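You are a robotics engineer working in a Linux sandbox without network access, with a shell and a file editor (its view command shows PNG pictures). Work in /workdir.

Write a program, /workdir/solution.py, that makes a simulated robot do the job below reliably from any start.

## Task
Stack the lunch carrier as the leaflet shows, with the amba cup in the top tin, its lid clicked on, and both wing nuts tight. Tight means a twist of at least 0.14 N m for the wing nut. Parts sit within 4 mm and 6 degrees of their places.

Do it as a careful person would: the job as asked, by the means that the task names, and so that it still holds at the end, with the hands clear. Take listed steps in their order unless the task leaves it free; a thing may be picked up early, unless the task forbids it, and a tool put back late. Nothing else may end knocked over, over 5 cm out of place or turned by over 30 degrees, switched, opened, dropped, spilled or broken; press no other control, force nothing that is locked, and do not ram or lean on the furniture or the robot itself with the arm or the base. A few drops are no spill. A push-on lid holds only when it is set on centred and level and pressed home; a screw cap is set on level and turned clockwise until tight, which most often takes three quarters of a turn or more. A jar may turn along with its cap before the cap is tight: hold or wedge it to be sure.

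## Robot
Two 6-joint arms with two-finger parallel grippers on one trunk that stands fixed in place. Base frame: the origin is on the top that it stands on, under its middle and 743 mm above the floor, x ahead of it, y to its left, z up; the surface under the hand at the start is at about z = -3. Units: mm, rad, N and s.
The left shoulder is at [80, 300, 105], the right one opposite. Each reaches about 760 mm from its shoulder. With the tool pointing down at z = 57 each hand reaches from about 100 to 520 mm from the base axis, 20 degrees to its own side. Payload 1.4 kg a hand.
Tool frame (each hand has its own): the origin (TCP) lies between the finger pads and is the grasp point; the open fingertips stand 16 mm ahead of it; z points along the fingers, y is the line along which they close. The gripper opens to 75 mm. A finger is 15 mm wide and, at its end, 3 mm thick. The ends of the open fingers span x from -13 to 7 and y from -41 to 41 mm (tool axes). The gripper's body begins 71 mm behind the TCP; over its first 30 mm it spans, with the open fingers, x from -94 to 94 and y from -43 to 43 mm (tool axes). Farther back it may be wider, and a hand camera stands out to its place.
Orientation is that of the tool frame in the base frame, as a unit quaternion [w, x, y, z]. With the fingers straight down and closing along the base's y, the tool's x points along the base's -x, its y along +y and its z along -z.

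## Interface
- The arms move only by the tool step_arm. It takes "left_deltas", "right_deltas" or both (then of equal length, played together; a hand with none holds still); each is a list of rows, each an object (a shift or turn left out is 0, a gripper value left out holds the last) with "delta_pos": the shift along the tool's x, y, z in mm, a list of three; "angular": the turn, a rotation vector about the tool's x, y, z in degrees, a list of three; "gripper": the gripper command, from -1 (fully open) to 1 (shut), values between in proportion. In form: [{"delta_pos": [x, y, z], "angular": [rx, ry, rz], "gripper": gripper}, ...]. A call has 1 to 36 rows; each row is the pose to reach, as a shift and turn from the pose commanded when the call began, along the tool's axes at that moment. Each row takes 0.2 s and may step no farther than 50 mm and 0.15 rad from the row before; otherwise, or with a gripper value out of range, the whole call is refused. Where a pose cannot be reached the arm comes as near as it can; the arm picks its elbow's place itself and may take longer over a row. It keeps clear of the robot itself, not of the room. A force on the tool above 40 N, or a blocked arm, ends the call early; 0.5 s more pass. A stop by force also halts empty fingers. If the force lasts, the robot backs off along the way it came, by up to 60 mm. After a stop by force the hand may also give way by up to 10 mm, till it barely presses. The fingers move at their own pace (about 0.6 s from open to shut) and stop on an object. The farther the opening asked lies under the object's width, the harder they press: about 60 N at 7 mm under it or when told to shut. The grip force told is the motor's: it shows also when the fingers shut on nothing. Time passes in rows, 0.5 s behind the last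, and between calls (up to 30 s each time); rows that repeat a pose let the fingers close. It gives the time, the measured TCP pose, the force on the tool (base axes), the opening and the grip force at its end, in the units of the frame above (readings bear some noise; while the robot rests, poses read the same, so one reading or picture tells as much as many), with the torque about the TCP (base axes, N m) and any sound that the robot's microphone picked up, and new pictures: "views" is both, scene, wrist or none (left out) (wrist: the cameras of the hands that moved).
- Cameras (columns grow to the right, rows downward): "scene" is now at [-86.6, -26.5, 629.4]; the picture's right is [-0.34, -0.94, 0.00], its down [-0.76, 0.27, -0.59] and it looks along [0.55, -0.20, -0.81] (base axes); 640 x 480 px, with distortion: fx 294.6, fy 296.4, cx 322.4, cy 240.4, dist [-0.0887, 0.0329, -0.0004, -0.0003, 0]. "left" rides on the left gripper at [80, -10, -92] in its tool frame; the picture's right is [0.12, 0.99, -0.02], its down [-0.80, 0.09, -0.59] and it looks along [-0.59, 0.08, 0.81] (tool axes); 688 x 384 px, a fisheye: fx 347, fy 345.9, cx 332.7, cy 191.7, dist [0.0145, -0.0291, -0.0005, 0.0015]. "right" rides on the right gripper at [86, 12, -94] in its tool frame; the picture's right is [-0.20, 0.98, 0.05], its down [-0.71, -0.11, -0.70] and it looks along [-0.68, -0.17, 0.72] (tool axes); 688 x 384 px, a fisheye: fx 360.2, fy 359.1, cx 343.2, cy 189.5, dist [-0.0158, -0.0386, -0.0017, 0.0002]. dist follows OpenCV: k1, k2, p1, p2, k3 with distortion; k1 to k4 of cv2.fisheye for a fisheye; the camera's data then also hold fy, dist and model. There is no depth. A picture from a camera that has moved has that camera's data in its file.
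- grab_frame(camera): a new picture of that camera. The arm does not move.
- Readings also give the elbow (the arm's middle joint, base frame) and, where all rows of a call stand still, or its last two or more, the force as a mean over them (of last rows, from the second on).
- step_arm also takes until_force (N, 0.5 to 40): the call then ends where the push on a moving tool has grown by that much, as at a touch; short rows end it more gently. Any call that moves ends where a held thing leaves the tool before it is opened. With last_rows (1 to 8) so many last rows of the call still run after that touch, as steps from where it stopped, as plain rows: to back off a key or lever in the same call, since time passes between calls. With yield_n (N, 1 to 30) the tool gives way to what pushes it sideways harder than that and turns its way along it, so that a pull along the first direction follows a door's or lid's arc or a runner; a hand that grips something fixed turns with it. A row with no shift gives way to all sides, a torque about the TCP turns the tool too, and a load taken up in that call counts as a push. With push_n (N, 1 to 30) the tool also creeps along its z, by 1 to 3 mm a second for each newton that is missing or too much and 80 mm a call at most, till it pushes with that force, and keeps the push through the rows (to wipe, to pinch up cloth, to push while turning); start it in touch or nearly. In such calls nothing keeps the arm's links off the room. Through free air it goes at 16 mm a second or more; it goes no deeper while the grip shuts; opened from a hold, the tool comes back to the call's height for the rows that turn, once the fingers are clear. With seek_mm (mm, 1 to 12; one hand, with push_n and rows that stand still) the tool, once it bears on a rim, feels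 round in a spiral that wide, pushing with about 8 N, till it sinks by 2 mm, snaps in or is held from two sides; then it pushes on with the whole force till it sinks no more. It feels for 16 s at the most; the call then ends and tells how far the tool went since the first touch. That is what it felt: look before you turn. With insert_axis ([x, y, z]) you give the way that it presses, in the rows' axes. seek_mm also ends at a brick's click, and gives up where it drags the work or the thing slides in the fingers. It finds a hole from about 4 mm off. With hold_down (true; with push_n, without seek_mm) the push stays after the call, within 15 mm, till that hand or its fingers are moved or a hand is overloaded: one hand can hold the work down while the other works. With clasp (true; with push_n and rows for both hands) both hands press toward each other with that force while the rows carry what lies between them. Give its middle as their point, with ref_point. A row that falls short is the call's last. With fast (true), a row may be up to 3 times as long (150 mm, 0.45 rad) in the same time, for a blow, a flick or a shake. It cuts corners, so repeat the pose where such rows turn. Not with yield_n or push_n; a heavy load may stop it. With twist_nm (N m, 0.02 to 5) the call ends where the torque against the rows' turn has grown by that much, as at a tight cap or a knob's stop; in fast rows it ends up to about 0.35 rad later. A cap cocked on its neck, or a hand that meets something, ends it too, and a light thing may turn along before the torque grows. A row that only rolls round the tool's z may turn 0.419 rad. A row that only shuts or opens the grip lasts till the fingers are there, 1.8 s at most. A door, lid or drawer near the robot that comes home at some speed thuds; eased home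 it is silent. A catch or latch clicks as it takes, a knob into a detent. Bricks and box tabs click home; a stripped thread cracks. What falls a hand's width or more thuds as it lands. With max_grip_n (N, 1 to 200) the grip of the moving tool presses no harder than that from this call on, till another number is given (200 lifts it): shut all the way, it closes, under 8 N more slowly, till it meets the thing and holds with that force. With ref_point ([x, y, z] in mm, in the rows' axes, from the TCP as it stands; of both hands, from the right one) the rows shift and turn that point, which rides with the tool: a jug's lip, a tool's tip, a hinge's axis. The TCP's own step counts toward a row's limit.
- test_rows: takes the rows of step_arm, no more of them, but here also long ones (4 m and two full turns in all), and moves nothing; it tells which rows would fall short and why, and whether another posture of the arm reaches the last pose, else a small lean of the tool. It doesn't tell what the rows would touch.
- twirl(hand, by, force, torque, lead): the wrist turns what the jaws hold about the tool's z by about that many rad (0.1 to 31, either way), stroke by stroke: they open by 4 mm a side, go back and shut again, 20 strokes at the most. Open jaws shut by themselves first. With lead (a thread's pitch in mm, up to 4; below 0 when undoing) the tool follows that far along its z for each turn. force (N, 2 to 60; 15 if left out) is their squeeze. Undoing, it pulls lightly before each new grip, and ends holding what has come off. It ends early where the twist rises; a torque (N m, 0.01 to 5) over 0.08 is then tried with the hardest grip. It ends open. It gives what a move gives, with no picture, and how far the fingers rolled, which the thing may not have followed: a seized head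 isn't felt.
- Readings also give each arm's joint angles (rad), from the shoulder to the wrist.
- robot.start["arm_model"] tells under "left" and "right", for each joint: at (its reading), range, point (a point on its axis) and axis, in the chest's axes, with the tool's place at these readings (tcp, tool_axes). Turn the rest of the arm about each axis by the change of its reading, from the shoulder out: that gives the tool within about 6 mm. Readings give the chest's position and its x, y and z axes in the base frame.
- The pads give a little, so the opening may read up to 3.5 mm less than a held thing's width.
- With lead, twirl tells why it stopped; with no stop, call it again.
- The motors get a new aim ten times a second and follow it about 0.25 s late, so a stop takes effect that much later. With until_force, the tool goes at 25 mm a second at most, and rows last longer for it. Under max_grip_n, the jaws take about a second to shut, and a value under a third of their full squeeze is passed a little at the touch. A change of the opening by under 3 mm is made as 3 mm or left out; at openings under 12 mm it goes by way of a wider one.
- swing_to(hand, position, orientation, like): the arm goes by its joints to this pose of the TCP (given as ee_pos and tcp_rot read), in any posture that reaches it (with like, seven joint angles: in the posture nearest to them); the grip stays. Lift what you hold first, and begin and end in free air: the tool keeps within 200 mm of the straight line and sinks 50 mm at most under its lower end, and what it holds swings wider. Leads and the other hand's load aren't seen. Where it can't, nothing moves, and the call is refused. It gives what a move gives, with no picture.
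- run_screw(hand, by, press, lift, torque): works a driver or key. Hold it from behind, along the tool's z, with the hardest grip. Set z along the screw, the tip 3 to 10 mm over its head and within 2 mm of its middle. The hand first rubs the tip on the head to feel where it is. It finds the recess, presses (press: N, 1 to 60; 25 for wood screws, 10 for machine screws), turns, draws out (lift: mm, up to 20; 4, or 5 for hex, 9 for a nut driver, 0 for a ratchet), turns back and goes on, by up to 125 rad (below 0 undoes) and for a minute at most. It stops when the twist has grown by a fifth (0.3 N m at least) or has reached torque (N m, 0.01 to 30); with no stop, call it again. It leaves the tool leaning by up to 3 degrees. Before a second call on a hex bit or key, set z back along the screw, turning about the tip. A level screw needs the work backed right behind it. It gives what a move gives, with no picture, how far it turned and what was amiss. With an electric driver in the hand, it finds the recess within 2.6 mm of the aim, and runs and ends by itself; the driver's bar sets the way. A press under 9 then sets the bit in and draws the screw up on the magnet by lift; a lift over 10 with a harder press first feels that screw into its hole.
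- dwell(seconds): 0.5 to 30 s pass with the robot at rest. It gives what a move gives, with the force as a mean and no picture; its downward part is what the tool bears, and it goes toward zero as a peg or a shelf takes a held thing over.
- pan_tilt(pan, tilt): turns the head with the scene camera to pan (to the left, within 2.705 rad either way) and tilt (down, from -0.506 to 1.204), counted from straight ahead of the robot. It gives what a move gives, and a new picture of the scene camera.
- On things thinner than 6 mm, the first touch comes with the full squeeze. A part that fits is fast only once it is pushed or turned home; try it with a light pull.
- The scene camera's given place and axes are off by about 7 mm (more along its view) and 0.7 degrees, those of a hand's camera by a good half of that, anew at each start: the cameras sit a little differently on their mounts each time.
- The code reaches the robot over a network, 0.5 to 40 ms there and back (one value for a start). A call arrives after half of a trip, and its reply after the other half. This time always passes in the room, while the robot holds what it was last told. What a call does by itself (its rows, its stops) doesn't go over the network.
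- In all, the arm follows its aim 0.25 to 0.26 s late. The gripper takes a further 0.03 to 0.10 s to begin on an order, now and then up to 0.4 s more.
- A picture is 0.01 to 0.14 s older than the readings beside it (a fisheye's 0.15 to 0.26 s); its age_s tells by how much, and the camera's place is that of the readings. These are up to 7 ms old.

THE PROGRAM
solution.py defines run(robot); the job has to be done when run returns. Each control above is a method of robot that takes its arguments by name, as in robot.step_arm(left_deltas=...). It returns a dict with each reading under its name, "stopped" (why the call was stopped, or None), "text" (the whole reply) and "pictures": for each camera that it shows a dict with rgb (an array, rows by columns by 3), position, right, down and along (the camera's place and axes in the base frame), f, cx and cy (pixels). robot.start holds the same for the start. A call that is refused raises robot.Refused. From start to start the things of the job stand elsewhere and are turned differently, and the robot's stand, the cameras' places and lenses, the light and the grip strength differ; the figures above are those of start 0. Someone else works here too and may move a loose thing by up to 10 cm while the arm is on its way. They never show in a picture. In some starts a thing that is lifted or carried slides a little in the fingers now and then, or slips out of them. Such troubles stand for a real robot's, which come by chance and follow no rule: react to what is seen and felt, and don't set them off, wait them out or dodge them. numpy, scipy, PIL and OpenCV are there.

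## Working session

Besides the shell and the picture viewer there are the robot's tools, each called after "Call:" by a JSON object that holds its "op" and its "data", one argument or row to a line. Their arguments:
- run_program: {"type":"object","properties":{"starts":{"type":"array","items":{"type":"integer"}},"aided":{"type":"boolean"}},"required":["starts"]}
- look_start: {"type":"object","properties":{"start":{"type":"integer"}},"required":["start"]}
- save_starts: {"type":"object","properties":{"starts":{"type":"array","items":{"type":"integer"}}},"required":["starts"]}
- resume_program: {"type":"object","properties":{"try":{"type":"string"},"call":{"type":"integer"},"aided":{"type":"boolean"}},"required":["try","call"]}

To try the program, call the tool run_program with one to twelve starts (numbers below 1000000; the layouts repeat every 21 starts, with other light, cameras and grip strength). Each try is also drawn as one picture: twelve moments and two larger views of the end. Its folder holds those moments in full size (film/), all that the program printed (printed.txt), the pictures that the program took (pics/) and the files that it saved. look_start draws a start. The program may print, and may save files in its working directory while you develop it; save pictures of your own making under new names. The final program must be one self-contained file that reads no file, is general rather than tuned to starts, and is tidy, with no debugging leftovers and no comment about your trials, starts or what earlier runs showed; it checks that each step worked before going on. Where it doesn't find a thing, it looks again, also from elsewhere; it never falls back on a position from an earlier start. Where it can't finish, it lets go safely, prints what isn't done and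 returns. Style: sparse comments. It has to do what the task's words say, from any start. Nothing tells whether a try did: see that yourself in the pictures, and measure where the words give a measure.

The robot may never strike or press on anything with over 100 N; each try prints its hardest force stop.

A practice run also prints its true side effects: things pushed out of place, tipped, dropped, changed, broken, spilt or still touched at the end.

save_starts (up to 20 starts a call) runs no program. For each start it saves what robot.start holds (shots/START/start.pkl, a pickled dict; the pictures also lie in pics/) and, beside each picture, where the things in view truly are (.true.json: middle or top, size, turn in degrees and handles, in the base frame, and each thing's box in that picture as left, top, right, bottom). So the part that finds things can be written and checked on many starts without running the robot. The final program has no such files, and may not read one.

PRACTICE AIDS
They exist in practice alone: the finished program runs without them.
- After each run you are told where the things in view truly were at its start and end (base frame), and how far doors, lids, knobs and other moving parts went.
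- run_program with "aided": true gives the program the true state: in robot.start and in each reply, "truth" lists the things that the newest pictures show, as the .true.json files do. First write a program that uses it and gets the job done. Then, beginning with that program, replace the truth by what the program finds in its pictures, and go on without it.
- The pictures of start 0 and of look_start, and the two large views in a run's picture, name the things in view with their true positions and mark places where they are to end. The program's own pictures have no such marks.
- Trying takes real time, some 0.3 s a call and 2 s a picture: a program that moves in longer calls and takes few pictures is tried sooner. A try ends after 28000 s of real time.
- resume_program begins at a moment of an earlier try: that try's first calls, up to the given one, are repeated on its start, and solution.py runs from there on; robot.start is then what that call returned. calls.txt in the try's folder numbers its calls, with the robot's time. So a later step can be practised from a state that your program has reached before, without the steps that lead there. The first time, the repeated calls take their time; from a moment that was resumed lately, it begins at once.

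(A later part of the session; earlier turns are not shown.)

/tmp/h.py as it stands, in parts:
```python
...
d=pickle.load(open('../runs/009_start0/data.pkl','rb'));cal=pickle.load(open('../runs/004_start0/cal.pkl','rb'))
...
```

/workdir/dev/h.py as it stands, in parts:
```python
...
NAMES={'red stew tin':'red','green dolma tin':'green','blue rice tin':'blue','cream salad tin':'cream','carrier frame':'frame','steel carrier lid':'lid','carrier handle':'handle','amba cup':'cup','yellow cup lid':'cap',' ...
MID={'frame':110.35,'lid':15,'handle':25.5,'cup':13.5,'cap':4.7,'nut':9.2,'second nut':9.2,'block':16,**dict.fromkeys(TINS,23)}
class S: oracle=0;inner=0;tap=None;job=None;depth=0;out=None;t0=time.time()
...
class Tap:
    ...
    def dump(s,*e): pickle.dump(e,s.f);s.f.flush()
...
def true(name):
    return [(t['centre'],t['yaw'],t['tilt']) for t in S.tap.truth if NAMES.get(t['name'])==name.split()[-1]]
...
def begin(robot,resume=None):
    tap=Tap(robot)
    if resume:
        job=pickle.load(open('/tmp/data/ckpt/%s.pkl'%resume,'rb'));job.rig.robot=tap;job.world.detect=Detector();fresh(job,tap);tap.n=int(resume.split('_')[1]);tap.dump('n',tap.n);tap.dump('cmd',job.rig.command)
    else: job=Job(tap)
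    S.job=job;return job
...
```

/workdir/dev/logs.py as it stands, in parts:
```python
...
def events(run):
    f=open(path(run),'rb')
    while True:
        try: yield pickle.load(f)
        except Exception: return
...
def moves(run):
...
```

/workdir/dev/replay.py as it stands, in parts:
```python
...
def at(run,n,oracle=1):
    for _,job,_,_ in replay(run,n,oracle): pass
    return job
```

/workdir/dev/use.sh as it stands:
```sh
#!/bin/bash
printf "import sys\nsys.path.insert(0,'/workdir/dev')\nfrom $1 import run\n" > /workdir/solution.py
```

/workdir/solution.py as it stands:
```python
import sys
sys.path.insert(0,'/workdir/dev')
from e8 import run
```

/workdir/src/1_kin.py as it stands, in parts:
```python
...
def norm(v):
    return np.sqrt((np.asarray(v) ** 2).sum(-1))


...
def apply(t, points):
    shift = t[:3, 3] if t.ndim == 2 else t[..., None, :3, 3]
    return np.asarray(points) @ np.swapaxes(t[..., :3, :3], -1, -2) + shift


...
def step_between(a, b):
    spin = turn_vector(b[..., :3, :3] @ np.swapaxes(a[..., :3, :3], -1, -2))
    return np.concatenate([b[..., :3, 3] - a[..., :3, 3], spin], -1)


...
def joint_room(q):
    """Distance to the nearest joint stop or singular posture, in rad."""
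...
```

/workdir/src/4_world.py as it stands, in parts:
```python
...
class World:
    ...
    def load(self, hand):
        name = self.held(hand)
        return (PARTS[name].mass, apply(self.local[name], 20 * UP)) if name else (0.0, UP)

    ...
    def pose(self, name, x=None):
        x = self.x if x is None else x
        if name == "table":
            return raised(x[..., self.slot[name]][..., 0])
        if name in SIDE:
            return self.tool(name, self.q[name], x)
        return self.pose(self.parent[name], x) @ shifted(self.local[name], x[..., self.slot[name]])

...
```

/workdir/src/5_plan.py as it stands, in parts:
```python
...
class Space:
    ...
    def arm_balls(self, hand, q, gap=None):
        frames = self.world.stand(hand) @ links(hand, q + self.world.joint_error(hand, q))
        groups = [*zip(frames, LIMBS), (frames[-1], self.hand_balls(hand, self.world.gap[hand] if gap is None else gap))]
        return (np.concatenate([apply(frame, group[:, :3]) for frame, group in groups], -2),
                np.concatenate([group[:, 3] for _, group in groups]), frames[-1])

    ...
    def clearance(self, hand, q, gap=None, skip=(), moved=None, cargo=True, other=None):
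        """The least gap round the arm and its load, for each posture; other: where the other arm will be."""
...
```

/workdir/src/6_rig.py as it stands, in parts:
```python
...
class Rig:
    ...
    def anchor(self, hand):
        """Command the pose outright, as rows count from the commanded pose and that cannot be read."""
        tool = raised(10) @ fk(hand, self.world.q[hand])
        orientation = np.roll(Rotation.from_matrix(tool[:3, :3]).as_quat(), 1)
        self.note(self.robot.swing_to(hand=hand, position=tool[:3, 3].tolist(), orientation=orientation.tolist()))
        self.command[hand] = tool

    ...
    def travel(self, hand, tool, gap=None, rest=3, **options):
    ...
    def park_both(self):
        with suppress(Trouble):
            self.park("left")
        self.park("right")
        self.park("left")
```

```bash
cd /workdir; cat src/9_job*; cat dev/h.py
```

```text
# The job

class Job(Handler):
    TIGHT, TWIST_STOP = 0.22, 0.2
    STROKE_GAP = 44

    def __init__(self, robot):
        super().__init__(robot)
        self.clicked = False
        self.turned = dict.fromkeys(NUTS, 0.0)

    def upright(self, name):
        place = self.world.pose(name)
        return pose(place[:3, 3], rot(2, bearing(place[:3, 0])))

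    def seat(self, name):
        return pose(np.array([SEATS[name].x, 0, SEATS[name].z]) * self.world.scale)

    def goal(self, name, above=0.0):
        return raised(above) @ self.upright(SEATS[name].base) @ self.seat(name)

    def entry(self, name):
        return (SEATS[name].entry - SEATS[name].z) * self.world.scale

    def seat_scores(self, name):
        entry = self.entry(name)
        return {hand: self.grip_scores(name, hand, self.goal(name), (0, entry / 2, entry + 20), True).max(-1)
                for hand in SIDE}

    def site_worth(self, site):
        """How well the hands could build the carrier and turn its nuts with the frame here; 100 at best."""
        world, worth = self.world, 100 - norm(site[:2, 3] - SWEET_SPOT) / 20
        with world.supposing():
            world.lay("frame", site[:3, 3], bearing(site[:3, 0]), 1, 0.01)
            for name in SEATS:
                hands = sum(scores.max() > 25 for scores in self.seat_scores(name).values())
                worth *= (0.5, 0.98, 1)[hands]
                world.put(name, SEATS[name].base, self.seat(name), spread(1, 0.01))
            for name in NUTS:
                sweep = max(self.strokes(name, hand)[1].max() for hand in SIDE)
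                worth *= np.interp(sweep, (1.3, 1.65, 1.9), (0.5, 0.94, 1))
        return worth

    def place_frame(self):
        """Leave the frame where both hands can work on it, or carry it to such a place."""
        for enough in (85, 72, 60):
            if self.site_worth(self.upright("frame")) > enough:
                return
            places = self.free_places("frame", SWEET_SPOT, 200)
            hunch = norm(places[:, :2, 3] - SWEET_SPOT) + 60 * np.abs(places[:, 0, 0])
            places = places[np.argsort(hunch)[:40]]
            worth = np.array([self.site_worth(place) for place in places])
            if self.site_worth(self.upright("frame")) > max(worth.max() - 6, 60):
                return
            self.shift("frame", places, worth)

    def guides(self, name):
        """The points of a part that have to meet the frame's."""
        if name in TINS + ("handle",):
            z = EAR_Z - EAR_HALF if name in TINS else 0
            return np.array([(ROD_X, 0, z), (-ROD_X, 0, z)]) * self.world.scale
        return np.zeros((1, 3))

    def offsets(self, name, place):
        guides = self.guides(name)
        return min((apply(self.world.pose(name), guides) - apply(place, ends) for ends in (guides, guides[::-1])),
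                   key=np.linalg.norm)

    def sits(self, name):
        off = self.offsets(name, self.goal(name))
        return norm(off[:, :2]).max() < 4 and abs(off[:, 2].mean()) < 3.5 and self.world.pose(name)[2, 2] > np.cos(0.1)

    def watch(self, hand, points, tools, elevation):
        """Bring the other hand's camera to bear on the points while this hand passes through the tool poses."""
        helper, world = OTHER[hand], self.world
        postures = world.joints(hand, tools)
        postures = np.vstack([postures[joint_room(postures) > -0.1], world.q[hand]])
        eye = (tools[0] @ world.mount[hand])[:3, 3]
        self.rig.travel(helper, self.space.viewpoint(helper, points, 150, elevation, points.mean(0) - eye, postures), OPEN)

    def align(self, name, hand, target, within):
        """Look and nudge until the held part's guides stand over their places; target gives the part's pose."""
        rig, world = self.rig, self.world
        centre = pose(self.guides(name).mean(0))
        tolerance = spread((0.5, 0.5, 1.5), (0.03, 0.03, 0.008 if len(self.guides(name)) > 1 else 0.2))
        for attempt in range(14):
            world.doubt(name, spread(0.15, 0.003))
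            rig.look(hand, OTHER[hand])
            self.check_hold(name, hand)
            off = self.offsets(name, target())
            if norm(off[:, :2]).max() < within + 0.05 * attempt and np.abs(off[:, 2]).max() < 2.5:
                return
            rig.nudge(hand, step_between(world.pose(name) @ centre, target() @ centre),
                      (world.pose(name) @ centre)[:3, 3], tolerance)

    def present(self, name, hand):
        """Hold the part just over its guides, in view of both hands. Gives its pose at any height over the seat."""
        rig, world = self.rig, self.world
        entry = self.entry(name)
        spin = self.best_turn(name, hand, self.goal(name), GRIPS[name].seat_turns, (0, entry / 2, entry + 20))

        def target(above):
            return self.goal(name, above) @ spin

        start = entry + (50 if name == "cup" else 20)
        rig.travel(hand, target(start) @ world.relative(hand, name))
        tools = np.array([target(z) for z in (entry, start, entry / 2, 0)]) @ world.relative(hand, name)
        elevation = (0.7, 1.2) if name in ("cup", "cap") else (0.25, 0.7)
        self.watch(hand, apply(target(entry), self.guides(name)), tools, elevation)
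        world.doubt("frame", on_table(3, 0.03))
        world.doubt(name, spread(2, 0.04))
        rig.look(hand, OTHER[hand])
        self.bring(name, hand, target(entry + 8), mm=6, learn=True)
        return target

    def entered(self, name, hand, mouth):
        self.world.doubt("frame", spread((0.5, 0.5, 0.1), 0.004))
        self.world.doubt(name, spread(0.5, 0.02))
        self.rig.look(hand, OTHER[hand])
        off = self.offsets(name, mouth())
        return off[:, 2].max() < -min(2.5, self.entry(name) / 2) and norm(off[:, :2]).max() < 4

    def feel_round(self, name, hand, place):
        """Circle a little while bearing lightly on the guides."""
        circle = ring(1.0, 0, 13)[[*range(12)] * 2 + [0]] * np.interp(np.arange(25), (0, 4, 20, 24), (0.5, 1.5, 2.5, 0))[:, None]
        tools = pose(circle) @ place @ self.world.relative(hand, name)
        self.rig.follow(hand, self.world.joints(hand, tools))

    def insert(self, name, hand):
        rig, world = self.rig, self.world
        target, entry = self.present(name, hand), self.entry(name)
        inside = entry - min(7, entry + 2)
        for _ in range(6):
            self.align(name, hand, partial(target, entry + 4), 0.8)
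            self.bring(name, hand, target(inside), mm=3)
            if self.entered(name, hand, partial(target, entry)):
                break
            self.feel_round(name, hand, target(inside))
            if self.entered(name, hand, partial(target, entry)):
                break
            self.bring(name, hand, target(entry + 6), mm=5)
        else:
            raise Trouble("the %s does not go on" % name)
        for height in [*np.arange(entry - 25, 8, -25), 4, -2] if inside > 0 else []:
            if height < inside:
                self.bring(name, hand, target(height), mm=6)
                world.doubt("frame", spread((1, 1, 0.1), (0.005, 0.005, 0.02)))
                world.doubt(name, spread(0.5, 0.02))
                rig.look(hand, OTHER[hand])
        self.release(name, hand, SEATS[name].base)
        world.settle("frame", 2, 0.02)
        if name in NUTS:
            world.thread(name)
        rig.withdraw(hand, UP)
        rig.look(hand, OTHER[hand])

    def stack(self, name):
        world = self.world
        if world.parent[name] != SEATS[name].base or not self.sits(name):
            if name == "cap":
                self.clear_cap()
            hand = self.take(name, self.seat_scores(name))
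            self.rig.face(self.goal(name)[:3, 3])
            self.rig.sounds = ""
            self.insert(name, hand)
        if not self.sits(name):
            raise Trouble("the %s does not sit in its place" % name)

    def clear_cap(self):
        for nut in NUTS:
            if self.world.parent.get(nut) == "table" and self.world.on_cap(apply(self.world.pose(nut), 8 * UP)):
                self.stage(nut, self.seat_scores(nut))

    def press_cap(self):
        """Press the middle of the cap with the fingertips, harder and harder until it snaps on."""
        rig, world = self.rig, self.world
        headings, leans = np.arange(24) * np.pi / 12, np.arange(0, 0.8, 0.08)[:, None]
        tips = pose(9.4 * world.scale * UP, aim(headings, leans)) @ pose((-4, 0, -16))
        place = world.pose("cap")[:3, 3]
        hand = min(SIDE, key=lambda hand: norm(world.pose(hand)[:3, 3] - place))
        clear = np.min([self.space.fits(hand, pose(place + lift * UP) @ tips, 0.15, gap=14, skip=("cap", "cup"))
                        for lift in (0, 25)], 0)
        tip = tips[np.unravel_index((np.minimum(clear, 10) - 20 * leans).argmax(), clear.shape)]

        def target(above):
            return pose(world.pose("cap")[:3, 3] + above * UP) @ tip

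        rig.jaws(hand, 14)
        rig.travel(hand, target(25), margin=8)
        rig.look(hand, OTHER[hand])
        self.close_in(hand, partial(target, 5), (hand, OTHER[hand]))
        rig.slide(hand, target(-2), 3)
        for force in (8, 14, 20, 26, 32):
            snapped = rig.heard("snap", "click")
            rig.push(hand, -force * UP)
            if snapped:
                break
        rig.follow(hand, world.q[hand][None])
        rig.withdraw(hand, UP)
        world.doubt("cap", spread(2, 0.05))
        rig.look(hand, OTHER[hand])

    def close_cup(self):
        self.stack("cap")
        self.press_cap()
        if not self.rig.heard("snap", "click"):
            raise Trouble("the cap has not clicked on")

    def strokes(self, name, hand):
        """Grips on a nut by lean and by heading in steps of five degrees, and how far each can be turned."""
        headings, leans = -np.arange(72) * np.pi / 36, np.arange(0.4, 0.9, 0.08)[:, None]
        grips = pose(13 * self.world.scale * UP, aim(headings, leans)) @ raised(-9)
        away = ik(OTHER[hand], parked(OTHER[hand]))
        clear = self.space.fits(hand, self.upright(name) @ grips, 0.07, gap=self.STROKE_GAP, skip=(name,), other=away) > 1
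        return grips, np.cumprod([np.roll(clear, -i, 1) for i in range(25)], 0)[1:].sum(0) * np.pi / 36

    def stroke(self, name, hand, wary):
        """Grip the nut across its wings or its hub and turn it on. Tells whether it came tight."""
        rig, world = self.rig, self.world
        grips, sweeps = (table[:, ::18] for table in self.strokes(name, hand))
        best = np.unravel_index((sweeps - 0.02 * np.arange(len(sweeps))[:, None]).argmax(), sweeps.shape)
        grip, angle = grips[best], sweeps[best]
        cameras = (hand, OTHER[hand]) if wary else (hand,)
        rig.travel(hand, raised(16) @ self.upright(name) @ grip, self.STROKE_GAP, margin=5)
        if wary:
            rig.look(*cameras)
        self.close_in(hand, lambda: self.upright(name) @ grip, cameras)
        if rig.jaws(hand, 0, max_grip_n=200) < 7:
            rig.jaws(hand, self.STROKE_GAP)
            rig.withdraw(hand, UP, 16)
            raise Trouble("the fingers missed the %s" % name)
        axis = self.upright(name)
        world.attach(name, hand, spread(1.5, 0.1))
        tight = self.wind(name, hand, axis, angle)
        world.thread(name)
        rig.follow(hand, world.q[hand][None])
        rig.jaws(hand, self.STROKE_GAP)
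        rig.withdraw(hand, UP, 16)
        world.doubt("frame", on_table(3, 0.04))
        rig.look(hand, OTHER[hand])
        return tight

    def wind(self, name, hand, axis, angle, pace=0.1):
        rig, world = self.rig, self.world
        tools = axis @ spun(-np.linspace(0, angle, int(angle / pace) + 2)[1:]) @ inv(axis) @ world.pose(hand)
        reply = rig.follow(hand, rig.past_slack(hand, world.joints(hand, tools)))
        self.turned[name] += angle
        return reply[hand + "_moment"][2]

    def take_post(self, name):
        """Choose the hand that can turn the nut farthest, and set the other one to watch."""
        hand = max(SIDE, key=lambda hand: self.strokes(name, hand)[1].max())
        grips, sweeps = self.strokes(name, hand)
        tools = self.upright(name) @ grips[(sweeps > 0) | (np.roll(sweeps, 1, 1) > 0)]
        tools = np.roll(tools, len(tools) // 2, 0)[::len(tools) // 25 + 1]
        self.rig.park_both()
        self.watch(hand, self.upright(name)[None, :3, 3], np.vstack([tools, raised(16) @ tools[::3]]), (0.3, 1.0))
        return hand

    def tighten(self, name):
        hand = self.take_post(name)
        for count in range(40):
            if self.strokes(name, hand)[1][:, ::18].max() < 0.3:
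                raise Trouble("no room to turn the %s" % name)
            if self.stroke(name, hand, count < 2):
                return
        raise Trouble("the %s does not come tight" % name)

    def recover(self):
        """After trouble: find out what became of a held part, and clear the hands."""
        rig, world = self.rig, self.world
        for hand in SIDE:
            name = world.held(hand)
            if name and self.holds(name, hand):
                if name in SEATS and norm((world.pose(name) - self.goal(name))[:2, 3]) < 40:
                    rig.withdraw(hand, UP, (self.goal(name, self.entry(name) + 20) - world.pose(name))[2, 3])
                rig.park(OTHER[hand])
                self.put_aside(name, hand)
            elif name:
                rig.jaws(hand, self.opening(name))
                world.settle(name, 30, 0.5)
        rig.park_both()
        self.sweep()

    def persist(self, name, action):
        """Do a step, starting it over from a fresh look where it goes wrong."""
        trouble = None
        for self.setbacks in range(8):
            try:
                if trouble:
                    self.recover()
                if name not in self.world.parent or isinstance(trouble, Lost) and self.world.parent[name] == "table":
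                    self.search(name)
                elif self.world.parent[name] == "table":
                    self.rig.face(self.world.pose(name)[:3, 3])
                return action()
            except Trouble as error:
                trouble = error
        raise trouble

    def steps(self):
        yield "standing the frame within reach", "frame", self.place_frame
        for name in SEATS:
            yield "fitting the " + name, name, self.close_cup if name == "cap" else partial(self.stack, name)
            if name in NUTS:
                yield "tightening the " + name, name, partial(self.tighten, name)


def run(robot):
    job = Job(robot)
    steps = list(job.steps())
    try:
        job.survey()
        while steps:
            job.persist(*steps[0][1:])
            steps.pop(0)
    except Trouble as trouble:
        print("Stopped: %s. Not done: %s." % (trouble, ", ".join(step[0] for step in steps)))
    with suppress(Trouble):
        job.recover()

"""Dev harness: taps the robot, traces the job, compares with the truth."""
import os;os.environ['OPENBLAS_NUM_THREADS']='1'
import sys,pickle,time,functools,traceback,types
import sol
from sol import *
np.set_printoptions(precision=1,suppress=True,linewidth=190)
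NAMES={'red stew tin':'red','green dolma tin':'green','blue rice tin':'blue','cream salad tin':'cream','carrier frame':'frame','steel carrier lid':'lid','carrier handle':'handle','amba cup':'cup','yellow cup lid':'cap','wing nut':'nut','peg block':'block','lunch carrier leaflet':'board'}
MID={'frame':110.35,'lid':15,'handle':25.5,'cup':13.5,'cap':4.7,'nut':9.2,'second nut':9.2,'block':16,**dict.fromkeys(TINS,23)}
class S: oracle=0;inner=0;tap=None;job=None;depth=0;out=None;t0=time.time()
def log(*a):
    if S.out is None: S.out=open('trace.txt','w')
    print('%4d %6.1f'%(S.tap.n,S.tap.t),'.'*S.depth+' '.join(map(str,a)).replace('\n',''),file=S.out,flush=True)
class Tap:
    def __init__(s,robot):
        s.r=robot;s.start=robot.start;s.Refused=robot.Refused;s.n=0;s.t=0;s.truth=[];s.all={};S.tap=s;s.run=os.path.basename(os.getcwd())
        os.makedirs('/tmp/data/logs',exist_ok=True);s.f=open('/tmp/data/logs/%s.pkl'%s.run,'wb');s.take('start',{},robot.start)
    def dump(s,*e): pickle.dump(e,s.f);s.f.flush()
    def take(s,name,kw,r):
        import cv2
        s.t=r.get('t',s.t)
        if r.get('pictures'):
            s.truth=r.get('truth') or [];s.all.update({NAMES[t['name']]:t for t in s.truth if t['name'] in NAMES})
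        e=dict(r);e['pictures']={c:{**p,'rgb':cv2.imencode('.png',p['rgb'],[cv2.IMWRITE_PNG_COMPRESSION,1])[1]} for c,p in (r.get('pictures') or {}).items()}
        s.dump('call',name,kw,e);return r
    def __getattr__(s,name):
        def f(**kw):
            s.n+=1
            if s.n>int(open("/tmp/data/LIMIT").read()) or os.path.exists('/tmp/data/STOP'): raise SystemError('call limit')
            try: r=getattr(s.r,name)(**kw)
            except s.Refused as e: log('REFUSED',name,e);raise
            s.take(name,kw,r)
            extra=[l for l in r['text'].split('\n') if l and not l.startswith(('t:','left_','right_','chest','head','pics/','picture','left joints allow','right joints allow'))] if name!='grab_frame' else []
            if r.get('stopped') or extra: log('!',name,r.get('stopped') or '',' | '.join(extra)[:260])
            return r
        return f
def err(world,name):
    c=[t for t in S.tap.truth if NAMES.get(t['name'])==name.split()[-1]]
    if not c or name not in world.parent: return None
    T=world.pose(name);p=apply(T,MID[name]*world.scale*UP);t=min(c,key=lambda t:norm(p-t['centre']))
    return np.r_[p-t['centre'],0 if name in('cup','cap','lid') else wrap(np.degrees(bearing(T[:3,0]))-t['yaw'],180)]
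def errs(world,names=None): return ' '.join('%s%s'%(n,err(world,n)) for n in names or world.parent if err(world,n) is not None)
def true(name):
    return [(t['centre'],t['yaw'],t['tilt']) for t in S.tap.truth if NAMES.get(t['name'])==name.split()[-1]]
def short(a):
    if isinstance(a,np.ndarray):
        if a.shape==(4,4): return 'T%s/%d'%(a[:3,3].round(),np.degrees(bearing(a[:3,0])))
        return str(a) if a.size<=6 else 'A%s'%(a.shape,)
    if isinstance(a,dict): return '{}'
    if isinstance(a,(tuple,list)): return '('+','.join(map(short,a))+')'
    return '%.3g'%a if isinstance(a,float) else 'fn' if callable(a) else str(a)[:40]
def traced(cls,name):
    f=getattr(cls,name)
    @functools.wraps(f)
    def g(self,*a,**k):
        log(name,*map(short,a),*['%s=%s'%(x,short(v)) for x,v in k.items()]);S.depth+=1
        try: r=f(self,*a,**k)
        except Trouble as e:
            if not hasattr(e,'told'): e.told=1;log('TROUBLE',e)
            raise
        finally: S.depth-=1
        if r is not None and not isinstance(r,dict): log(' ->',short(r))
        return r
    setattr(cls,name,g)
DESIGN={'frame':(156,120,220.7),'red':(157,112,46),'handle':(157,96,51),'lid':(112,112,30),'block':(110,44,22)}
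def oracle(w,truth):
    rows=[];nuts=[t for t in truth if t['name']=='wing nut'];pairs=[(NAMES[t['name']],t) for t in truth if NAMES.get(t['name']) in PARTS and t['name']!='wing nut']
    d=lambda n,t:norm(apply(w.pose(n),9*UP)-t['centre']) if n in w.parent else 60
    if len(nuts)==2: pairs+=min([list(zip(NUTS,o)) for o in(nuts,nuts[::-1])],key=lambda z:sum(d(*a) for a in z))
    elif nuts: pairs+=[min([(n,nuts[0]) for n in NUTS],key=lambda a:d(*a))]
    for n,t in pairs:
        y=np.radians(t['yaw'])
        if n not in w.parent or w.parent[n]=='table' and(norm(apply(w.pose(n),MID[n]*w.scale*UP)-t['centre'])>20 or n not in('cup','cap','lid') and abs(wrap(bearing(w.pose(n)[:3,0])-y,2*np.pi if n in NUTS else np.pi))>.3):
            w.lay(n,t['centre'],y,5,.1)
            if t['foot_top_z'][0]>w.table+5 or n=='block': w.doubt(n,spread((0,0,10),0))
    def f(x):
        o=[]
        for n,t in pairs:
            T=w.pose(n,x);k=x[:,w.slot['scale']];o+=[T[:,:3,3]+T[:,:3,2]*MID[n]*k-t['centre']]
            if n not in('cup','cap','lid'): o+=[wrap(np.degrees(bearing(T[:,:3,0]))-t['yaw'],180)[:,None]]
            if n in DESIGN: o+=[(k*DESIGN[n]-t['size']).mean(-1,keepdims=True)]
            if t['tilt']==0: o+=[np.degrees(T[:,:2,2])]
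        return np.hstack(o)
    if not pairs: return
    for it in range(2):
        e=f(np.vstack([w.x,w.x+1e-5*np.eye(len(w.x))]));J=((e[1:]-e[0])/1e-5).T;x0=w.x.copy()
        for j,e0 in zip(J,e[0]):
            r=e0+j@(w.x-x0);Pj=w.cov@j;v=j@Pj
            if v>.12 or abs(r)>.65: w.x=w.x-Pj*r/(v+.1);w.cov=w.cov-np.outer(Pj,Pj)/(v+.1)
        bad=[n for n,t in pairs if np.abs(err(w,n)).max()>1.1]
        if not bad or it: break
        for n in bad: w.doubt(n,spread(1.5,.02))
_see=World.see
def see(self,camera,picture,*a,**k):
    S.inner+=1
    if S.oracle: oracle(self,S.tap.truth)
    r=_see(self,camera,picture,*a,**k);S.inner-=1
    S.tap.dump('see',camera,dict(camera=self.camera(camera),poses={n:self.pose(n) for n in [*self.parent,*SIDE]},parent=dict(self.parent),scale=self.scale,table=self.table,seen=r))
    focus=[n for n in self.parent if n in getattr(S,'focus',()) or self.parent[n] in SIDE]
    log('see',camera,' '.join('%s:%.1f'%(n[:5],v) for n,v in r.items() if v>.2),'|',errs(self,focus) if focus else '')
    if S.oracle: r={n:max(v,1.6*(err(self,n) is not None)) for n,v in r.items()}
    return r
World.see=see
def op(name):
    f=getattr(World,name)
    def g(self,*a):
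        if S.tap and not S.inner: S.tap.dump('op',name,() if name=='read' else a)
        if S.tap and S.inner==1 and not S.oracle and name in('doubt','lay') and sys._getframe(1).f_code.co_name in('reconsider','discover'): log('JUMP',a[0],a[1][:2] if name=='lay' else '')
        S.inner+=1
        try: return f(self,*a)
        finally: S.inner-=1
    setattr(World,name,g)
for n in 'read attach thread settle doubt forget lay put'.split(): op(n)
_sup=World.supposing
@contextmanager
def supposing(self):
    S.inner+=1
    with _sup(self): yield
    S.inner-=1
World.supposing=supposing
QUIET={'approach','seat','holds','check_hold','lift_for','take_scores','strokes','heard','site_worth','park','park_both','upright','entry','seat_scores','opening','upright_frame','goal','guides','offsets','grip_scores','nearest_turn','note','sag','send','follow','past_slack','look','bring'}
for cls in (Job,Rig):
    for c in cls.__mro__[:-1]:
        for n,f in list(vars(c).items()):
            if isinstance(f,types.FunctionType) and n not in QUIET and not n.startswith('_'): traced(c,n)
def checkpoint(job):
    os.makedirs('/tmp/data/ckpt',exist_ok=True);r,d=job.rig.robot,job.world.detect;job.rig.robot=job.world.detect=None
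    pickle.dump(job,open('/tmp/data/ckpt/%s_%d.pkl'%(S.tap.run.replace('_start','.'),S.tap.n),'wb'));job.rig.robot,job.world.detect=r,d;log('CHECKPOINT')
def fresh(job,tap):
    class R: start=pickle.load(open('/workdir/shots/0/start.pkl','rb'))
    new=Job(R)
    for a,b in((job,new),(job.rig,new.rig),(job.space,new.space),(job.world,new.world)):
        for k,v in vars(b).items(): vars(a).setdefault(k,v)
    job.space.widen()
def begin(robot,resume=None):
    tap=Tap(robot)
    if resume:
        job=pickle.load(open('/tmp/data/ckpt/%s.pkl'%resume,'rb'));job.rig.robot=tap;job.world.detect=Detector();fresh(job,tap);tap.n=int(resume.split('_')[1]);tap.dump('n',tap.n);tap.dump('cmd',job.rig.command)
    else: job=Job(tap)
    S.job=job;return job
def guarded(f):
    def run(robot):
        try: f(robot)
        except Exception: print(*[l for l in traceback.format_exc().split("\n") if l and not l.startswith("    ")][-4:],sep="\n")
        print('calls',S.tap.n,'cpu %.0f real %.0f'%(time.process_time(),time.time()-S.t0))
    return run
```

```bash
cd /workdir; cat dev/site.py.txt | head -40; cat dev/ed.py dev/build.py; ls shots | tr '\n' ' '; ls shots/0 shots/0/pics; python3 -c "
import json;d=json.load(open('shots/0/pics/000_scene.true.json'));print(type(d));print(d if isinstance(d,list) else d.keys())" | cut -c1-1500; cat dev/replay.py
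```

```text
from replay import *
job=at('27.9',14);w=job.world;sp=job.space
sp.board=pose((500,0,w.table),rot(2,-np.pi/2)),300
for n in list(w.parent): w.forget(n)
for h_ in SIDE: w.q[h_]=ik(h_,parked(h_))
for x in(250,290,330,370):
  for y in(0,70):
    o=[]
    for yaw in(60,90,120):
      with w.supposing():
        w.lay('frame',np.array([x,y]),np.radians(yaw),1,.01);r=[]
        for name in SEATS:
            if name in('red','cream','cup','handle')+NUTS:
                sc=job.seat_scores(name);r.append('/'.join('%d'%(9.9*(v>25).mean()) for v in sc.values()))
            w.put(name,SEATS[name].base,job.seat(name),spread(1,.01))
        r+=['%d'%np.degrees(max(job.strokes(n,h_)[1].max() for h_ in SIDE)+.001) for n in NUTS]
      o.append(' '.join(r))
    print(x,y,' | '.join(o))
import glob
def F(k): return glob.glob('/workdir/src/%s_*.py'%k)[0] if isinstance(k,int) else '/workdir/dev/'+k
def sub(k,a,b,n=1):
    s=open(F(k)).read();assert a in s,(k,a);assert n!=1 or s.count(a)==1,('many',a);open(F(k),'w').write(s.replace(a,b))
def between(k,a,b,new):
    s=open(F(k)).read();i=s.index(a);j=s.index(b,i+1) if b else len(s);open(F(k),'w').write(s[:i]+new+s[j:])
"""build.py NET LEVELS -> dev/sol.py (all modules + weights)"""
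import sys,glob,lzma,base64,os,numpy as np
sys.path.insert(0,'/workdir/dev')
def blob(name,levels):
    from train import quantise,views
    flat=np.load('/workdir/nets/%s.npy'%name);W=views(flat);b=b''
    for nm,(q,st) in quantise(flat,levels).items(): b+=np.array(q.shape,'<u2').tobytes()+st.astype('<f2').tobytes()+W[nm][-1].astype('<f2').tobytes()+q.astype(np.int8).tobytes()
    t=base64.b85encode(lzma.compress(b,filters=[dict(id=lzma.FILTER_LZMA2,preset=9,lc=0,lp=0,pb=0)])).decode()
    open('/workdir/dev/weights.txt','w').write('\n'.join(t[i:i+120] for i in range(0,len(t),120)))
if len(sys.argv)>2: blob(sys.argv[1],float(sys.argv[2]))
s='\n'.join(open(f).read() for f in sorted(glob.glob('/workdir/src/*.py')))+'\n# The detector\'s layers: rounded weights, packed with lzma and written in base 85\nWEIGHTS = """\n'+open('/workdir/dev/weights.txt').read()+'\n"""\n'
open('/workdir/dev/sol.py','w').write(s);print(len(s))
0 1 10 11 12 13 14 15 16 17 18 19 2 20 3 4 5 6 7 8 9 shots/0:
pics
start.pkl

shots/0/pics:
000_left.json
000_left.png
000_left.true.json
000_right.json
000_right.png
000_right.true.json
000_scene.json
000_scene.png
000_scene.true.json
<class 'dict'>
dict_keys(['time_s', 'things'])
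"""Re-runs the filter over a logged run. replay(run, until, oracle) yields (n, world, event)."""
from logs import *
import h,types,hashlib
from h import S
TAG=hashlib.md5(WEIGHTS.encode()).hexdigest()[:6]
class Cache:
    def __init__(s,run):
        s.f='/tmp/data/det/%s_%s.pkl'%(os.path.basename(path(run))[:-4],TAG);s.d=pickle.load(open(s.f,'rb')) if os.path.exists(s.f) else {};s.D=Detector();s.new=0
    def get(s,n,cam,pic):
        if n not in s.d: s.d[n]=s.D(dec(pic)['rgb'],cam!='scene').astype(np.float32);s.new+=1
        return s.d[n].astype(float)
    def save(s):
        if s.new: pickle.dump(s.d,open(s.f,'wb'));s.new=0
def replay(run,until=1e9,oracle=0,out=os.devnull):
    tap=S.tap=types.SimpleNamespace(n=-1,t=0,truth=[],dump=lambda *a:None);S.out=open(out,'w');S.oracle=oracle;C=Cache(run);S.inner=0
    try:
        for e in events(run):
            if e[0]=='call':
                if tap.n>=until: break
                tap.n+=1;r=e[3];tap.t=r.get('t',0)
                if r['pictures']: tap.truth=r.get('truth') or []
                if tap.n==0:
                    job=Job(types.SimpleNamespace(start={**r,'pictures':{c:dec(p) for c,p in r['pictures'].items()}}));w=job.world
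                    w.detect=lambda *a:C.get(tap.n,e[1],r['pictures'][e[1]])
            elif e[0]=='op':
                try: getattr(w,e[1])(*((r,) if e[1]=='read' else e[2]))
                except KeyError: pass
            elif e[0]=='see':
                seen=w.see(e[1],r['pictures'][e[1]])
                if tap.n in(4,14): job.space.find_board();job.space.widen()
                yield tap.n,job,e,seen
    finally: C.save()
def at(run,n,oracle=1):
    for _,job,_,_ in replay(run,n,oracle): pass
    return job
```

```bash
cd /workdir; cat dev/logs.py; ls /tmp/data/logs | tr '\n' ' '; cd dev; python3 - <<'EOF'
import json,glob
from h import NAMES
for s in range(21):
    T={}
    for f in glob.glob('/workdir/shots/%d/pics/*.true.json'%s):
        for t in json.load(open(f))['things']:
            if t['name'] in NAMES: T[NAMES[t['name']],tuple(t['centre'])]=t
    print(s,len(T),end='; ')
print([t for k,t in T.items() if k[0]=='board'])
EOF
```

```text
import os;os.environ['OPENBLAS_NUM_THREADS']='1'
import pickle,glob,cv2,sys
from sol import *
np.set_printoptions(precision=2,suppress=True,linewidth=190)
def path(run):
    a=str(run).split('.');return sorted(glob.glob('/tmp/data/logs/%03d_start%s.pkl'%(int(a[0]),a[1] if len(a)>1 else '*')))[0]
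def events(run):
    f=open(path(run),'rb')
    while True:
        try: yield pickle.load(f)
        except Exception: return
def dec(p): return {**p,'rgb':cv2.imdecode(p['rgb'],1)}
def shots(run):
    n=-1;out=[];last=None
    for e in events(run):
        if e[0]=='n': n=e[1]
        if e[0]=='call':
            n+=1;r=e[3]
            if 'left_ee_pos' in r: last=r
        if e[0]=='see': out.append(dict(n=n,cam=e[1],pic=r['pictures'][e[1]],truth=r.get('truth'),reply=last,**e[2]))
    return out
def load(name):
    return pickle.load(open('/tmp/data/ckpt/%s.pkl'%name,'rb'))
def moves(run):
    cmd={};out=[]
    for e in events(run):
        if e[0]=='cmd': cmd=dict(e[1])
        if e[0]!='call' or 'left_ee_pos' not in e[3]: continue
        _,name,kw,r=e
        if name=='swing_to': cmd[kw['hand']]=pose(kw['position'],Rotation.from_quat(np.roll(kw['orientation'],-1)).as_matrix())
        for h in SIDE:
            if kw.get(h+'_deltas') and h in cmd:
                row=kw[h+'_deltas'][-1];q=read_joints(h,r);cmd[h]=cmd[h]@pose(row['delta_pos'],turn(np.radians(row['angular'])))
                if r['stopped']: cmd[h]=fk(h,q);continue
                tau=jacobian(h,q,fk(h,q)[:3,3]).T@np.r_[np.multiply(r[h+'_contact_force'],1e-3),r[h+'_moment']]
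                out.append(dict(hand=h,q=q,qc=ik(h,cmd[h]),tau=tau,r=r))
    return out
013_start0.pkl 014_start0.pkl 015_start0.pkl 016_start0.pkl 017_start21.pkl 017_start4.pkl 017_start42.pkl 018_start4.pkl 019_start4.pkl 020_start21.pkl 020_start5.pkl 021_start5.pkl 022_start5.pkl 023_start5.pkl 024_start1.pkl 024_start12.pkl 024_start4.pkl 025_start11.pkl 025_start13.pkl 025_start2.pkl 026_start3.pkl 027_start10.pkl 027_start12.pkl 027_start14.pkl 027_start15.pkl 027_start16.pkl 027_start2.pkl 027_start6.pkl 027_start7.pkl 027_start8.pkl 027_start9.pkl 0 13; 1 13; 2 13; 3 12; 4 12; 5 13; 6 13; 7 13; 8 13; 9 12; 10 13; 11 13; 12 13; 13 13; 14 13; 15 13; 16 13; 17 13; 18 12; 19 12; 20 13; [{'name': 'lunch carrier leaflet', 'centre': [656.0, -24.0, 121.0], 'size': [388.0, 178.0, 245.0], 'yaw': -89.0, 'tilt': 0, 'foot_top_z': [-1.0, 244.0], 'box': [-25, 131, 236, 504]}]
```

```bash
cd /workdir/dev; python3 - <<'EOF'
from logs import *
K=np.array([80,80,80,40,10,10.])
M=moves('27.9')[:230]
E=np.array([m['qc']-(m['q']-m['tau']/K) for m in M])*1e3
print(np.nanmean(E,0),np.nanstd(E,0))
E=np.array([m['qc']-m['q'] for m in M])*1e3
print(np.nanmean(E,0),np.nanstd(E,0))
for run in('27.9','27.8'):
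  for e in events(run):
    if e[0]=='call' and e[1]=='swing_to': print(e[2],e[3]['t'],e[3]['text'][:80].replace('\n','|'))
EOF
cat ../train_c.log
```

```text
[  1.88  -2.05  -0.58 -11.88   0.33  -2.12] [ 5.98 19.01  9.77 32.67 18.22 11.67]
[ 1.89 -0.66  1.56 -9.69  2.81 -3.17] [ 5.96 21.09 16.84 18.93 13.94 12.76]
{'hand': 'left', 'position': [397.64704553831723, 293.49758791702226, 143.90355777239915], 'orientation': [-0.001735136865012887, -0.002062897869485918, 0.9999820647682709, -0.005348260859869038]} 7.9 t: 7.9|left_ee_pos: [397.9, 293.2, 141.4]|left_tcp_rot: [0.001, -0.002, 1.0, -0.
{'hand': 'right', 'position': [161.28102420709862, -543.0939500876377, 142.82527760607243], 'orientation': [-0.0011609732432573982, 0.0043103320237809885, 0.9999680509700725, -0.006631004304614096]} 8.8 t: 8.8|left_ee_pos: [396.1, 293.2, 141.7]|left_tcp_rot: [-0.002, -0.002, 1.0, -0
{'hand': 'left', 'position': [397.60958898778296, 292.836991402227, 136.48082129157518], 'orientation': [-0.002039925675330188, -0.0004671017503067455, 0.9999787067641113, -0.006181143710485256]} 8.1 t: 8.1|left_ee_pos: [397.5, 292.5, 132.8]|left_tcp_rot: [-0.001, 0.0, 1.0, -0.00
{'hand': 'right', 'position': [396.70787516817825, -293.40442148668694, 134.99926319486795], 'orientation': [-0.007428549394108878, -2.342898254736876e-05, 0.9999553184293714, 0.005846131181947259]} 9.0 t: 9.0|left_ee_pos: [395.8, 292.6, 133.5]|left_tcp_rot: [-0.005, 0.0, 1.0, -0.00
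```

```bash
cd /workdir; cat dev/tr.sh dev/brief.sh; cat > dev/done.py <<'EOF'
"""done.py RUN: per start, the true place of each part against its seat at the last sight"""
from logs import *
from h import NAMES,MID
def final(run):
    T={};n=-1
    for e in events(run):
        if e[0]=='call':
            n+=1;tr=e[3].get('truth') or []
            if e[3].get('pictures'):
                now={}
                for t in tr:
                    if t['name'] in NAMES: now.setdefault(NAMES[t['name']],[]).append(t)
                T.update(now)
    f=T['frame'][0];k=f['size'][2]/220.7 if f['tilt']==0 else 1;F=pose(np.array(f['centre'])-UP*110.35*k,rot(2,np.radians(f['yaw'])));o=[]
    Z={'cup':6+126+7,'cap':6+126+28,'lid':6+126+41,'nut':209}
    for nm in list(SEATS)[:-1]:
        for t in T.get(nm,[]):
            p=apply(inv(F),np.array(t['centre']));p[0]=abs(p[0])-abs(SEATS[nm].x)*k
            o.append('%s %.0f,%.0f,%d'%(nm[:3],norm(p[:2]),p[2]-(Z.get(nm,SEATS[nm].z)+MID[nm])*k,t['tilt']))
    return n,o,f['tilt']
if __name__=='__main__':
  for a in sys.argv[1:]:
    for f in sorted(glob.glob('/tmp/data/logs/%03d_*'%int(a))):
        s=f.split('start')[1][:-4];n,o,t=final(a+'.'+s);print(a+'.'+s,n,'| '.join(o),'ft',t)
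EOF
cd dev; python3 done.py 27
```

```text
#!/bin/bash
# tr.sh run[.start] [from call] [to call]
d=$(ls -d /workdir/runs/* | tail -1); r=${1%%.*}; s=${1#*.}; [ "$s" = "$1" ] && s='*'; [ -n "$1" ] && [ "$1" != - ] && d=$(ls -d /workdir/runs/$(printf %03d $r)_start$s | head -1)
awk -v a=${2:-0} -v b=${3:-99999} '$1>=a && $1<=b' $d/trace.txt | sed -E 's/^ *([0-9]+) +[0-9.]+ /\1/; s/\[ +/[/g; s/([0-9]\.?) +/\1 /g; s/([0-9])\. /\1 /g; s/\.\]/]/g' | cut -c1-${W:-170}
#!/bin/bash
W=${W:-110} /workdir/dev/tr.sh "$@" | grep -av "slide\|nudge\|gaze\|\.see \|sweep\|best_turn\|-> [TAf]\|free_places\|CHECKP\|close_in\|withdraw\|face \|\.jaws\|/-\?137 rest" | sed -E 's/^([0-9]+) ?\.*/\1 /; s/ A\([0-9, ]*\)//g; s/ fn//; s/ \{\}//' | tr '\n' ';'; echo
27.10 651 red 1,-0,0| gre 1,1,0| blu 0,0,0| cre 1,0,0| cup 1,-0,0| cap 1,-1,0| lid 1,-1,0| han 1,-1,0| nut 53,-199,0| nut 271,-202,90 ft 0
27.12 451 red 1,1,0| gre 1,1,0| blu 1,1,0| cre 0,1,0| cup 1,-0,0| cap 1,-0,0| lid 1,-1,0| han 556,-189,0| nut 301,-196,90 ft 0
27.14 1534 red 1,0,0| gre 1,0,0| blu 1,0,0| cre 1,-0,0| cup 296,0,0| cap 296,-1,0| lid 1,-1,0| han 127,-60,27| nut 1,-0,0| nut 453,-200,90 ft 0
27.15 1700 red 1,0,0| gre 1,-0,0| blu 2,0,0| cre 2,-0,0| cup 37,0,0| cap 37,-1,0| lid 3,-1,0| han 1,-1,0| nut 0,-1,0| nut 2,2,0 ft 0
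27.16 860 red 1,0,0| gre 1,0,0| blu 1,-1,0| cre 1,-0,0| cup 3,0,0| cap 3,-1,0| lid 0,-1,0| han 1,-1,0| nut 127,-152,91| nut 338,-201,90 ft 0
27.2 1606 red 75,81,90| gre 35,38,90| blu 3,-4,90| cre 44,-46,91| cup 97,48,4| cap 98,46,4| lid 73,-79,91| han 117,-120,71| nut 99,-124,92| nut 82,-154,90 ft 92
27.6 643 red 1,0,0| gre 0,-0,0| blu 1,1,0| cre 1,0,0| cup 1,0,0| cap 1,-1,0| lid 2,-1,0| han 1,-1,0| nut 2,7,0| nut 145,-198,90 ft 0
27.7 1446 red 1,-0,0| gre 1,1,0| blu 1,0,0| cre 2,2,4| cup 157,1,0| cap 157,-0,0| lid 2,1,4| han 2,2,2| nut 1,-0,0| nut 92,-145,90 ft 0
27.8 1135 red 1,-1,0| gre 0,-0,0| blu 1,-1,0| cre 1,-0,0| cup 157,-1,0| cap 157,-2,0| lid 4,-2,0| han 1,-2,0| nut 1,-1,0| nut 31,-210,90 ft 0
27.9 1378 red 1,0,0| gre 0,-0,0| blu 1,0,0| cre 1,0,0| cup 65,-0,0| cap 65,-1,0| lid 3,-1,0| han 2,-1,0| nut 1,-1,0| nut 2,-1,0 ft 0
```

```bash
cd /workdir/dev; python3 - <<'EOF'
from logs import *
from h import NAMES
for run,nm in(('27.8','lid'),('27.9','lid'),('27.15','lid'),('27.16','cup')):
    n=-1;last=None;o=[]
    for e in events(run):
        if e[0]=='call':
            n+=1;T={NAMES.get(t['name']):t for t in e[3].get('truth') or []}
            if e[3].get('pictures') and nm in T and 'cream' in T and 'frame' in T:
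                d=np.subtract(T[nm]['centre'],T['cream']['centre']);f=np.subtract(T['cream']['centre'],T['frame']['centre'])
                if norm(d[:2])<10 and (last is None or norm(d-last)>1.5): last=d;o.append('%d:%s%s t%d,%d'%(n,d.astype(int),f[:2].astype(int),T[nm]['tilt'],T['frame']['tilt']))
    print(run,' '.join(o[-14:]))
EOF
```

```text
27.8 404:[-1  3 55][1 0] t1,0 407:[-1  0 45][1 0] t1,0 410:[ 0  1 43][1 0] t1,0 413:[ 2 -2 42][1 0] t1,0 416:[ 1 -1 40][1 0] t2,0 419:[-1 -1 32][1 0] t1,0 639:[ 0  0 31][1 0] t0,0 873:[-2  0 31][ 0 -1] t2,2 898:[ 0  0 31][ 0 -1] t0,0 974:[ 1  1 32][-1 -1] t1,1 986:[ 3  2 32][2 2] t5,5 994:[-2 -1 31][-1 -1] t0,0
27.9 486:[-4  3 52][1 0] t0,0 489:[ 1 -2 41][1 0] t1,0 495:[ 2  0 31][1 0] t0,0 847:[ 1 -2 31][1 0] t0,0
27.15 398:[-2  3 56][1 0] t0,0 401:[ 1  4 39][1 0] t2,0 404:[ 0  0 41][1 0] t0,0 407:[-2  2 41][1 0] t1,0 410:[ 0  0 41][1 0] t0,0 416:[ 0  2 32][1 0] t0,0 801:[ 1  0 32][ 0 -1] t0,0 1475:[ 0 -2 32][ 0 -1] t0,0
27.16 287:[-2 -3 52][ 1 -1] t1,0 290:[ 1 -1 10][ 1 -1] t1,0 293:[0 1 8][ 1 -1] t1,0 296:[ 1  0 -2][ 1 -1] t1,0
```

```bash
cd /workdir/dev; cat > e9.py <<'EOF'
from h import *
@guarded
def run(robot):
    job=begin(robot);w=job.world;rig=job.rig;rng=np.random.default_rng(1);out=[]
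    for hd in SIDE: rig.anchor(hd)
    rig.park_both();hand='right'
    rig.travel(hand,pose((280,-120,250),aim(0.7,0.6)))
    N=60000
    T=pose(rng.uniform((20,-260,10),(220,150,160),(N,3)),aim(rng.uniform(-3.2,3.2,N),rng.uniform(0,1.3,N),rng.uniform(-3.2,3.2,N)))
    q=ik(hand,T);ok=joint_room(q)>.1;T,q=T[ok][:3000],q[ok][:3000]
    P,R,_=job.space.arm_balls(hand,q);bar=np.linspace((0,0,105),(60,-220,105),12)
    d=(norm(P[:,3:,None]-bar).min(-1)-R[3:]).min(-1);c=np.concatenate([job.space.clearance(hand,a) for a in np.array_split(q,20)])
    for i in np.nonzero((d<75)&(c>-25))[0][:450]:
        s=step_between(pose(),inv(rig.command[hand])@T[i])
        r=robot.test_rows(right_deltas=[{"delta_pos":s[:3].tolist(),"angular":np.degrees(s[3:]).tolist()}]);out.append((T[i],r['text']))
    pickle.dump(out,open('/tmp/data/probe.pkl','wb'));print(len(out),sum('body' in t for _,t in out))
EOF
./use.sh e9
```

```text
(no output)
```

Call:
{"op": "run_program", "data": {
  "starts": [0],
  "aided": true
}}

```text
start 0: the program ran to its end; ended at 13 s after 455 calls; force stops 0; side effects: none; picture: runs/028_start0/film.png
truly, at the start (base frame, mm): carrier frame middle [389.0, -166.0, 101.0], turned -27.0 degrees; red stew tin middle [453.0, 50.0, 19.0], turned -103.0 degrees; green dolma tin middle [294.0, 18.0, 19.0], turned -83.0 degrees; blue rice tin middle [502.0, 197.0, 19.0], turned 94.0 degrees; cream salad tin middle [173.0, 193.0, 19.0], turned -84.0 degrees; amba cup middle [149.0, -530.0, 10.0], turned -32.0 degrees; steel carrier lid middle [401.0, -368.0, 11.0], turned 169.0 degrees; carrier handle middle [221.0, -268.0, 21.0], turned -104.0 degrees; yellow cup lid middle [210.0, -634.0, 2.0], turned -6.0 degrees; wing nut middle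 [268.0, -481.0, 3.0], turned 62.0 degrees; wing nut middle [320.0, -497.0, 3.0], turned -64.0 degrees; peg block middle [418.0, -512.0, 18.0], turned -112.0 degrees; lunch carrier leaflet middle [637.0, -207.0, 132.0], turned -85.0 degrees
truly, at the end (base frame, mm): carrier frame middle [389.0, -166.0, 101.0], turned -27.0 degrees; red stew tin middle [453.0, 50.0, 19.0], turned -103.0 degrees; green dolma tin middle [294.0, 18.0, 19.0], turned -83.0 degrees; blue rice tin middle [502.0, 197.0, 19.0], turned 94.0 degrees; cream salad tin middle [173.0, 193.0, 19.0], turned -84.0 degrees; steel carrier lid middle [401.0, -368.0, 11.0], turned 169.0 degrees; carrier handle middle [221.0, -268.0, 21.0], turned -104.0 degrees; wing nut middle [268.0, -481.0, 3.0], turned 62.0 degrees; wing nut middle [320.0, -497.0, 3.0], turned -64.0 degrees; lunch carrier leaflet middle [637.0, -207.0, 132.0], turned -85.0 degrees
450 86
calls 5 cpu 1 real 34
```

```bash
cd /workdir/dev; python3 - <<'EOF'
from replay import *
from collections import Counter
import re
job=at('28.0',3,0) if 0 else None
class R: start=pickle.load(open('/workdir/shots/0/start.pkl','rb'))
h.S.tap=types.SimpleNamespace(n=0,t=0,truth=[],dump=lambda *a:None);S.out=open(os.devnull,'w')
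job=Job(R);sp=job.space
O=pickle.load(open('/tmp/data/probe.pkl','rb'));print(Counter(re.sub(r'[-\d.]+','#',t)[:150] for _,t in O).most_common(5))
T=np.array([o[0] for o in O]);y=np.array(['body' in o[1] for o in O]);q=ik('right',T)
P,Rr,_=sp.arm_balls('right',q);P=P[:,3:];Rr=Rr[3:]
D=norm(P[:,:,None]-TRUNK[:,:3])-TRUNK[:,3]-Rr[:,None];c=D.min((1,2))
print('blocked: my trunk clearance',np.sort(c[y]).astype(int));print('free',np.sort(c[~y])[:60].astype(int))
from scipy.optimize import differential_evolution as de
def cl(p): 
    b=np.linspace(p[:3],p[3:6],14);return (norm(P[:,::1,None][:,Rr>6]-b).min(-1)-Rr[Rr>6]).min(-1)-p[6]
def f(p): 
    m=np.minimum(cl(p),c-p[7]);return np.log1p(np.exp(np.clip(np.where(y,m,-m)/3,-30,6))).sum()
r=de(f,[(-80,80),(-200,20),(0,220),(-80,100),(-320,-50),(0,220),(10,90),(-15,15)],maxiter=25,popsize=6,seed=1,polish=True);print(r.x,r.fun)
m=np.minimum(cl(r.x),c-r.x[7]);print(np.sort(m[y])[-15:],np.sort(m[~y])[:15])
EOF
```

```text
[('every row is in reach', 356), ("right hand would fall short: row # (row #: the arm would meet the robot's body; short by # mm and # rad; no clear posture reaches the last pose from h", 84), ('right hand would fall short: row # (row #: joint # at its end (# is at the shoulder); short by # mm and # rad; no clear posture reaches the last pose ', 5), ('right hand would fall short: row # (row #: joint # at its end (# is at the shoulder); short by # mm and # rad; another posture of the arm reaches the ', 3), ("right hand would fall short: row # (row #: the arm would meet the robot's body; short by # mm and # rad; another posture of the arm reaches the last p", 2)]
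blocked: my trunk clearance [-24 -24 -23 -23 -23 -22 -21 -21 -21 -21 -20 -20 -20 -19 -19 -19 -19 -19 -18 -17 -17 -17 -17 -16 -16 -16 -16 -15 -15 -14 -14 -14 -14 -13 -12 -12 -12 -11 -11 -11 -11 -11 -11 -10 -10 -10  -8
  -8  -8  -8  -8  -6  -6  -6  -6  -6  -6  -5  -5  -5  -4  -4  -3  -3  -3  -2  -1   0   0   0   1   2   2   3   3   5   6   6   7   8   8   9  10  14  16  18]
free [-25 -25 -25 -24 -24 -24 -24 -24 -23 -23 -23 -22 -22 -22 -21 -21 -20 -20 -20 -20 -20 -19 -19 -19 -19 -18 -18 -18 -18 -18 -17 -17 -17 -16 -16 -16 -15 -15 -15 -15 -14 -14 -14 -14 -14 -13 -13
 -13 -13 -13 -12 -12 -12 -12 -12 -12 -12 -12 -11 -11]
[  40.3 -184.7   11.1  100.  -304.9  113.4   31.5  -15. ] 235.96097192274704
[ 8.6  8.9  9.   9.   9.3  9.6 10.6 11.3 11.4 18.9 20.2 22.6 29.8 32.  33.9] [-36.6 -35.1 -29.2 -19.9 -13.9 -12.  -11.8 -10.6 -10.1 -10.1  -9.5  -9.2  -9.1  -9.1  -8.6]
```

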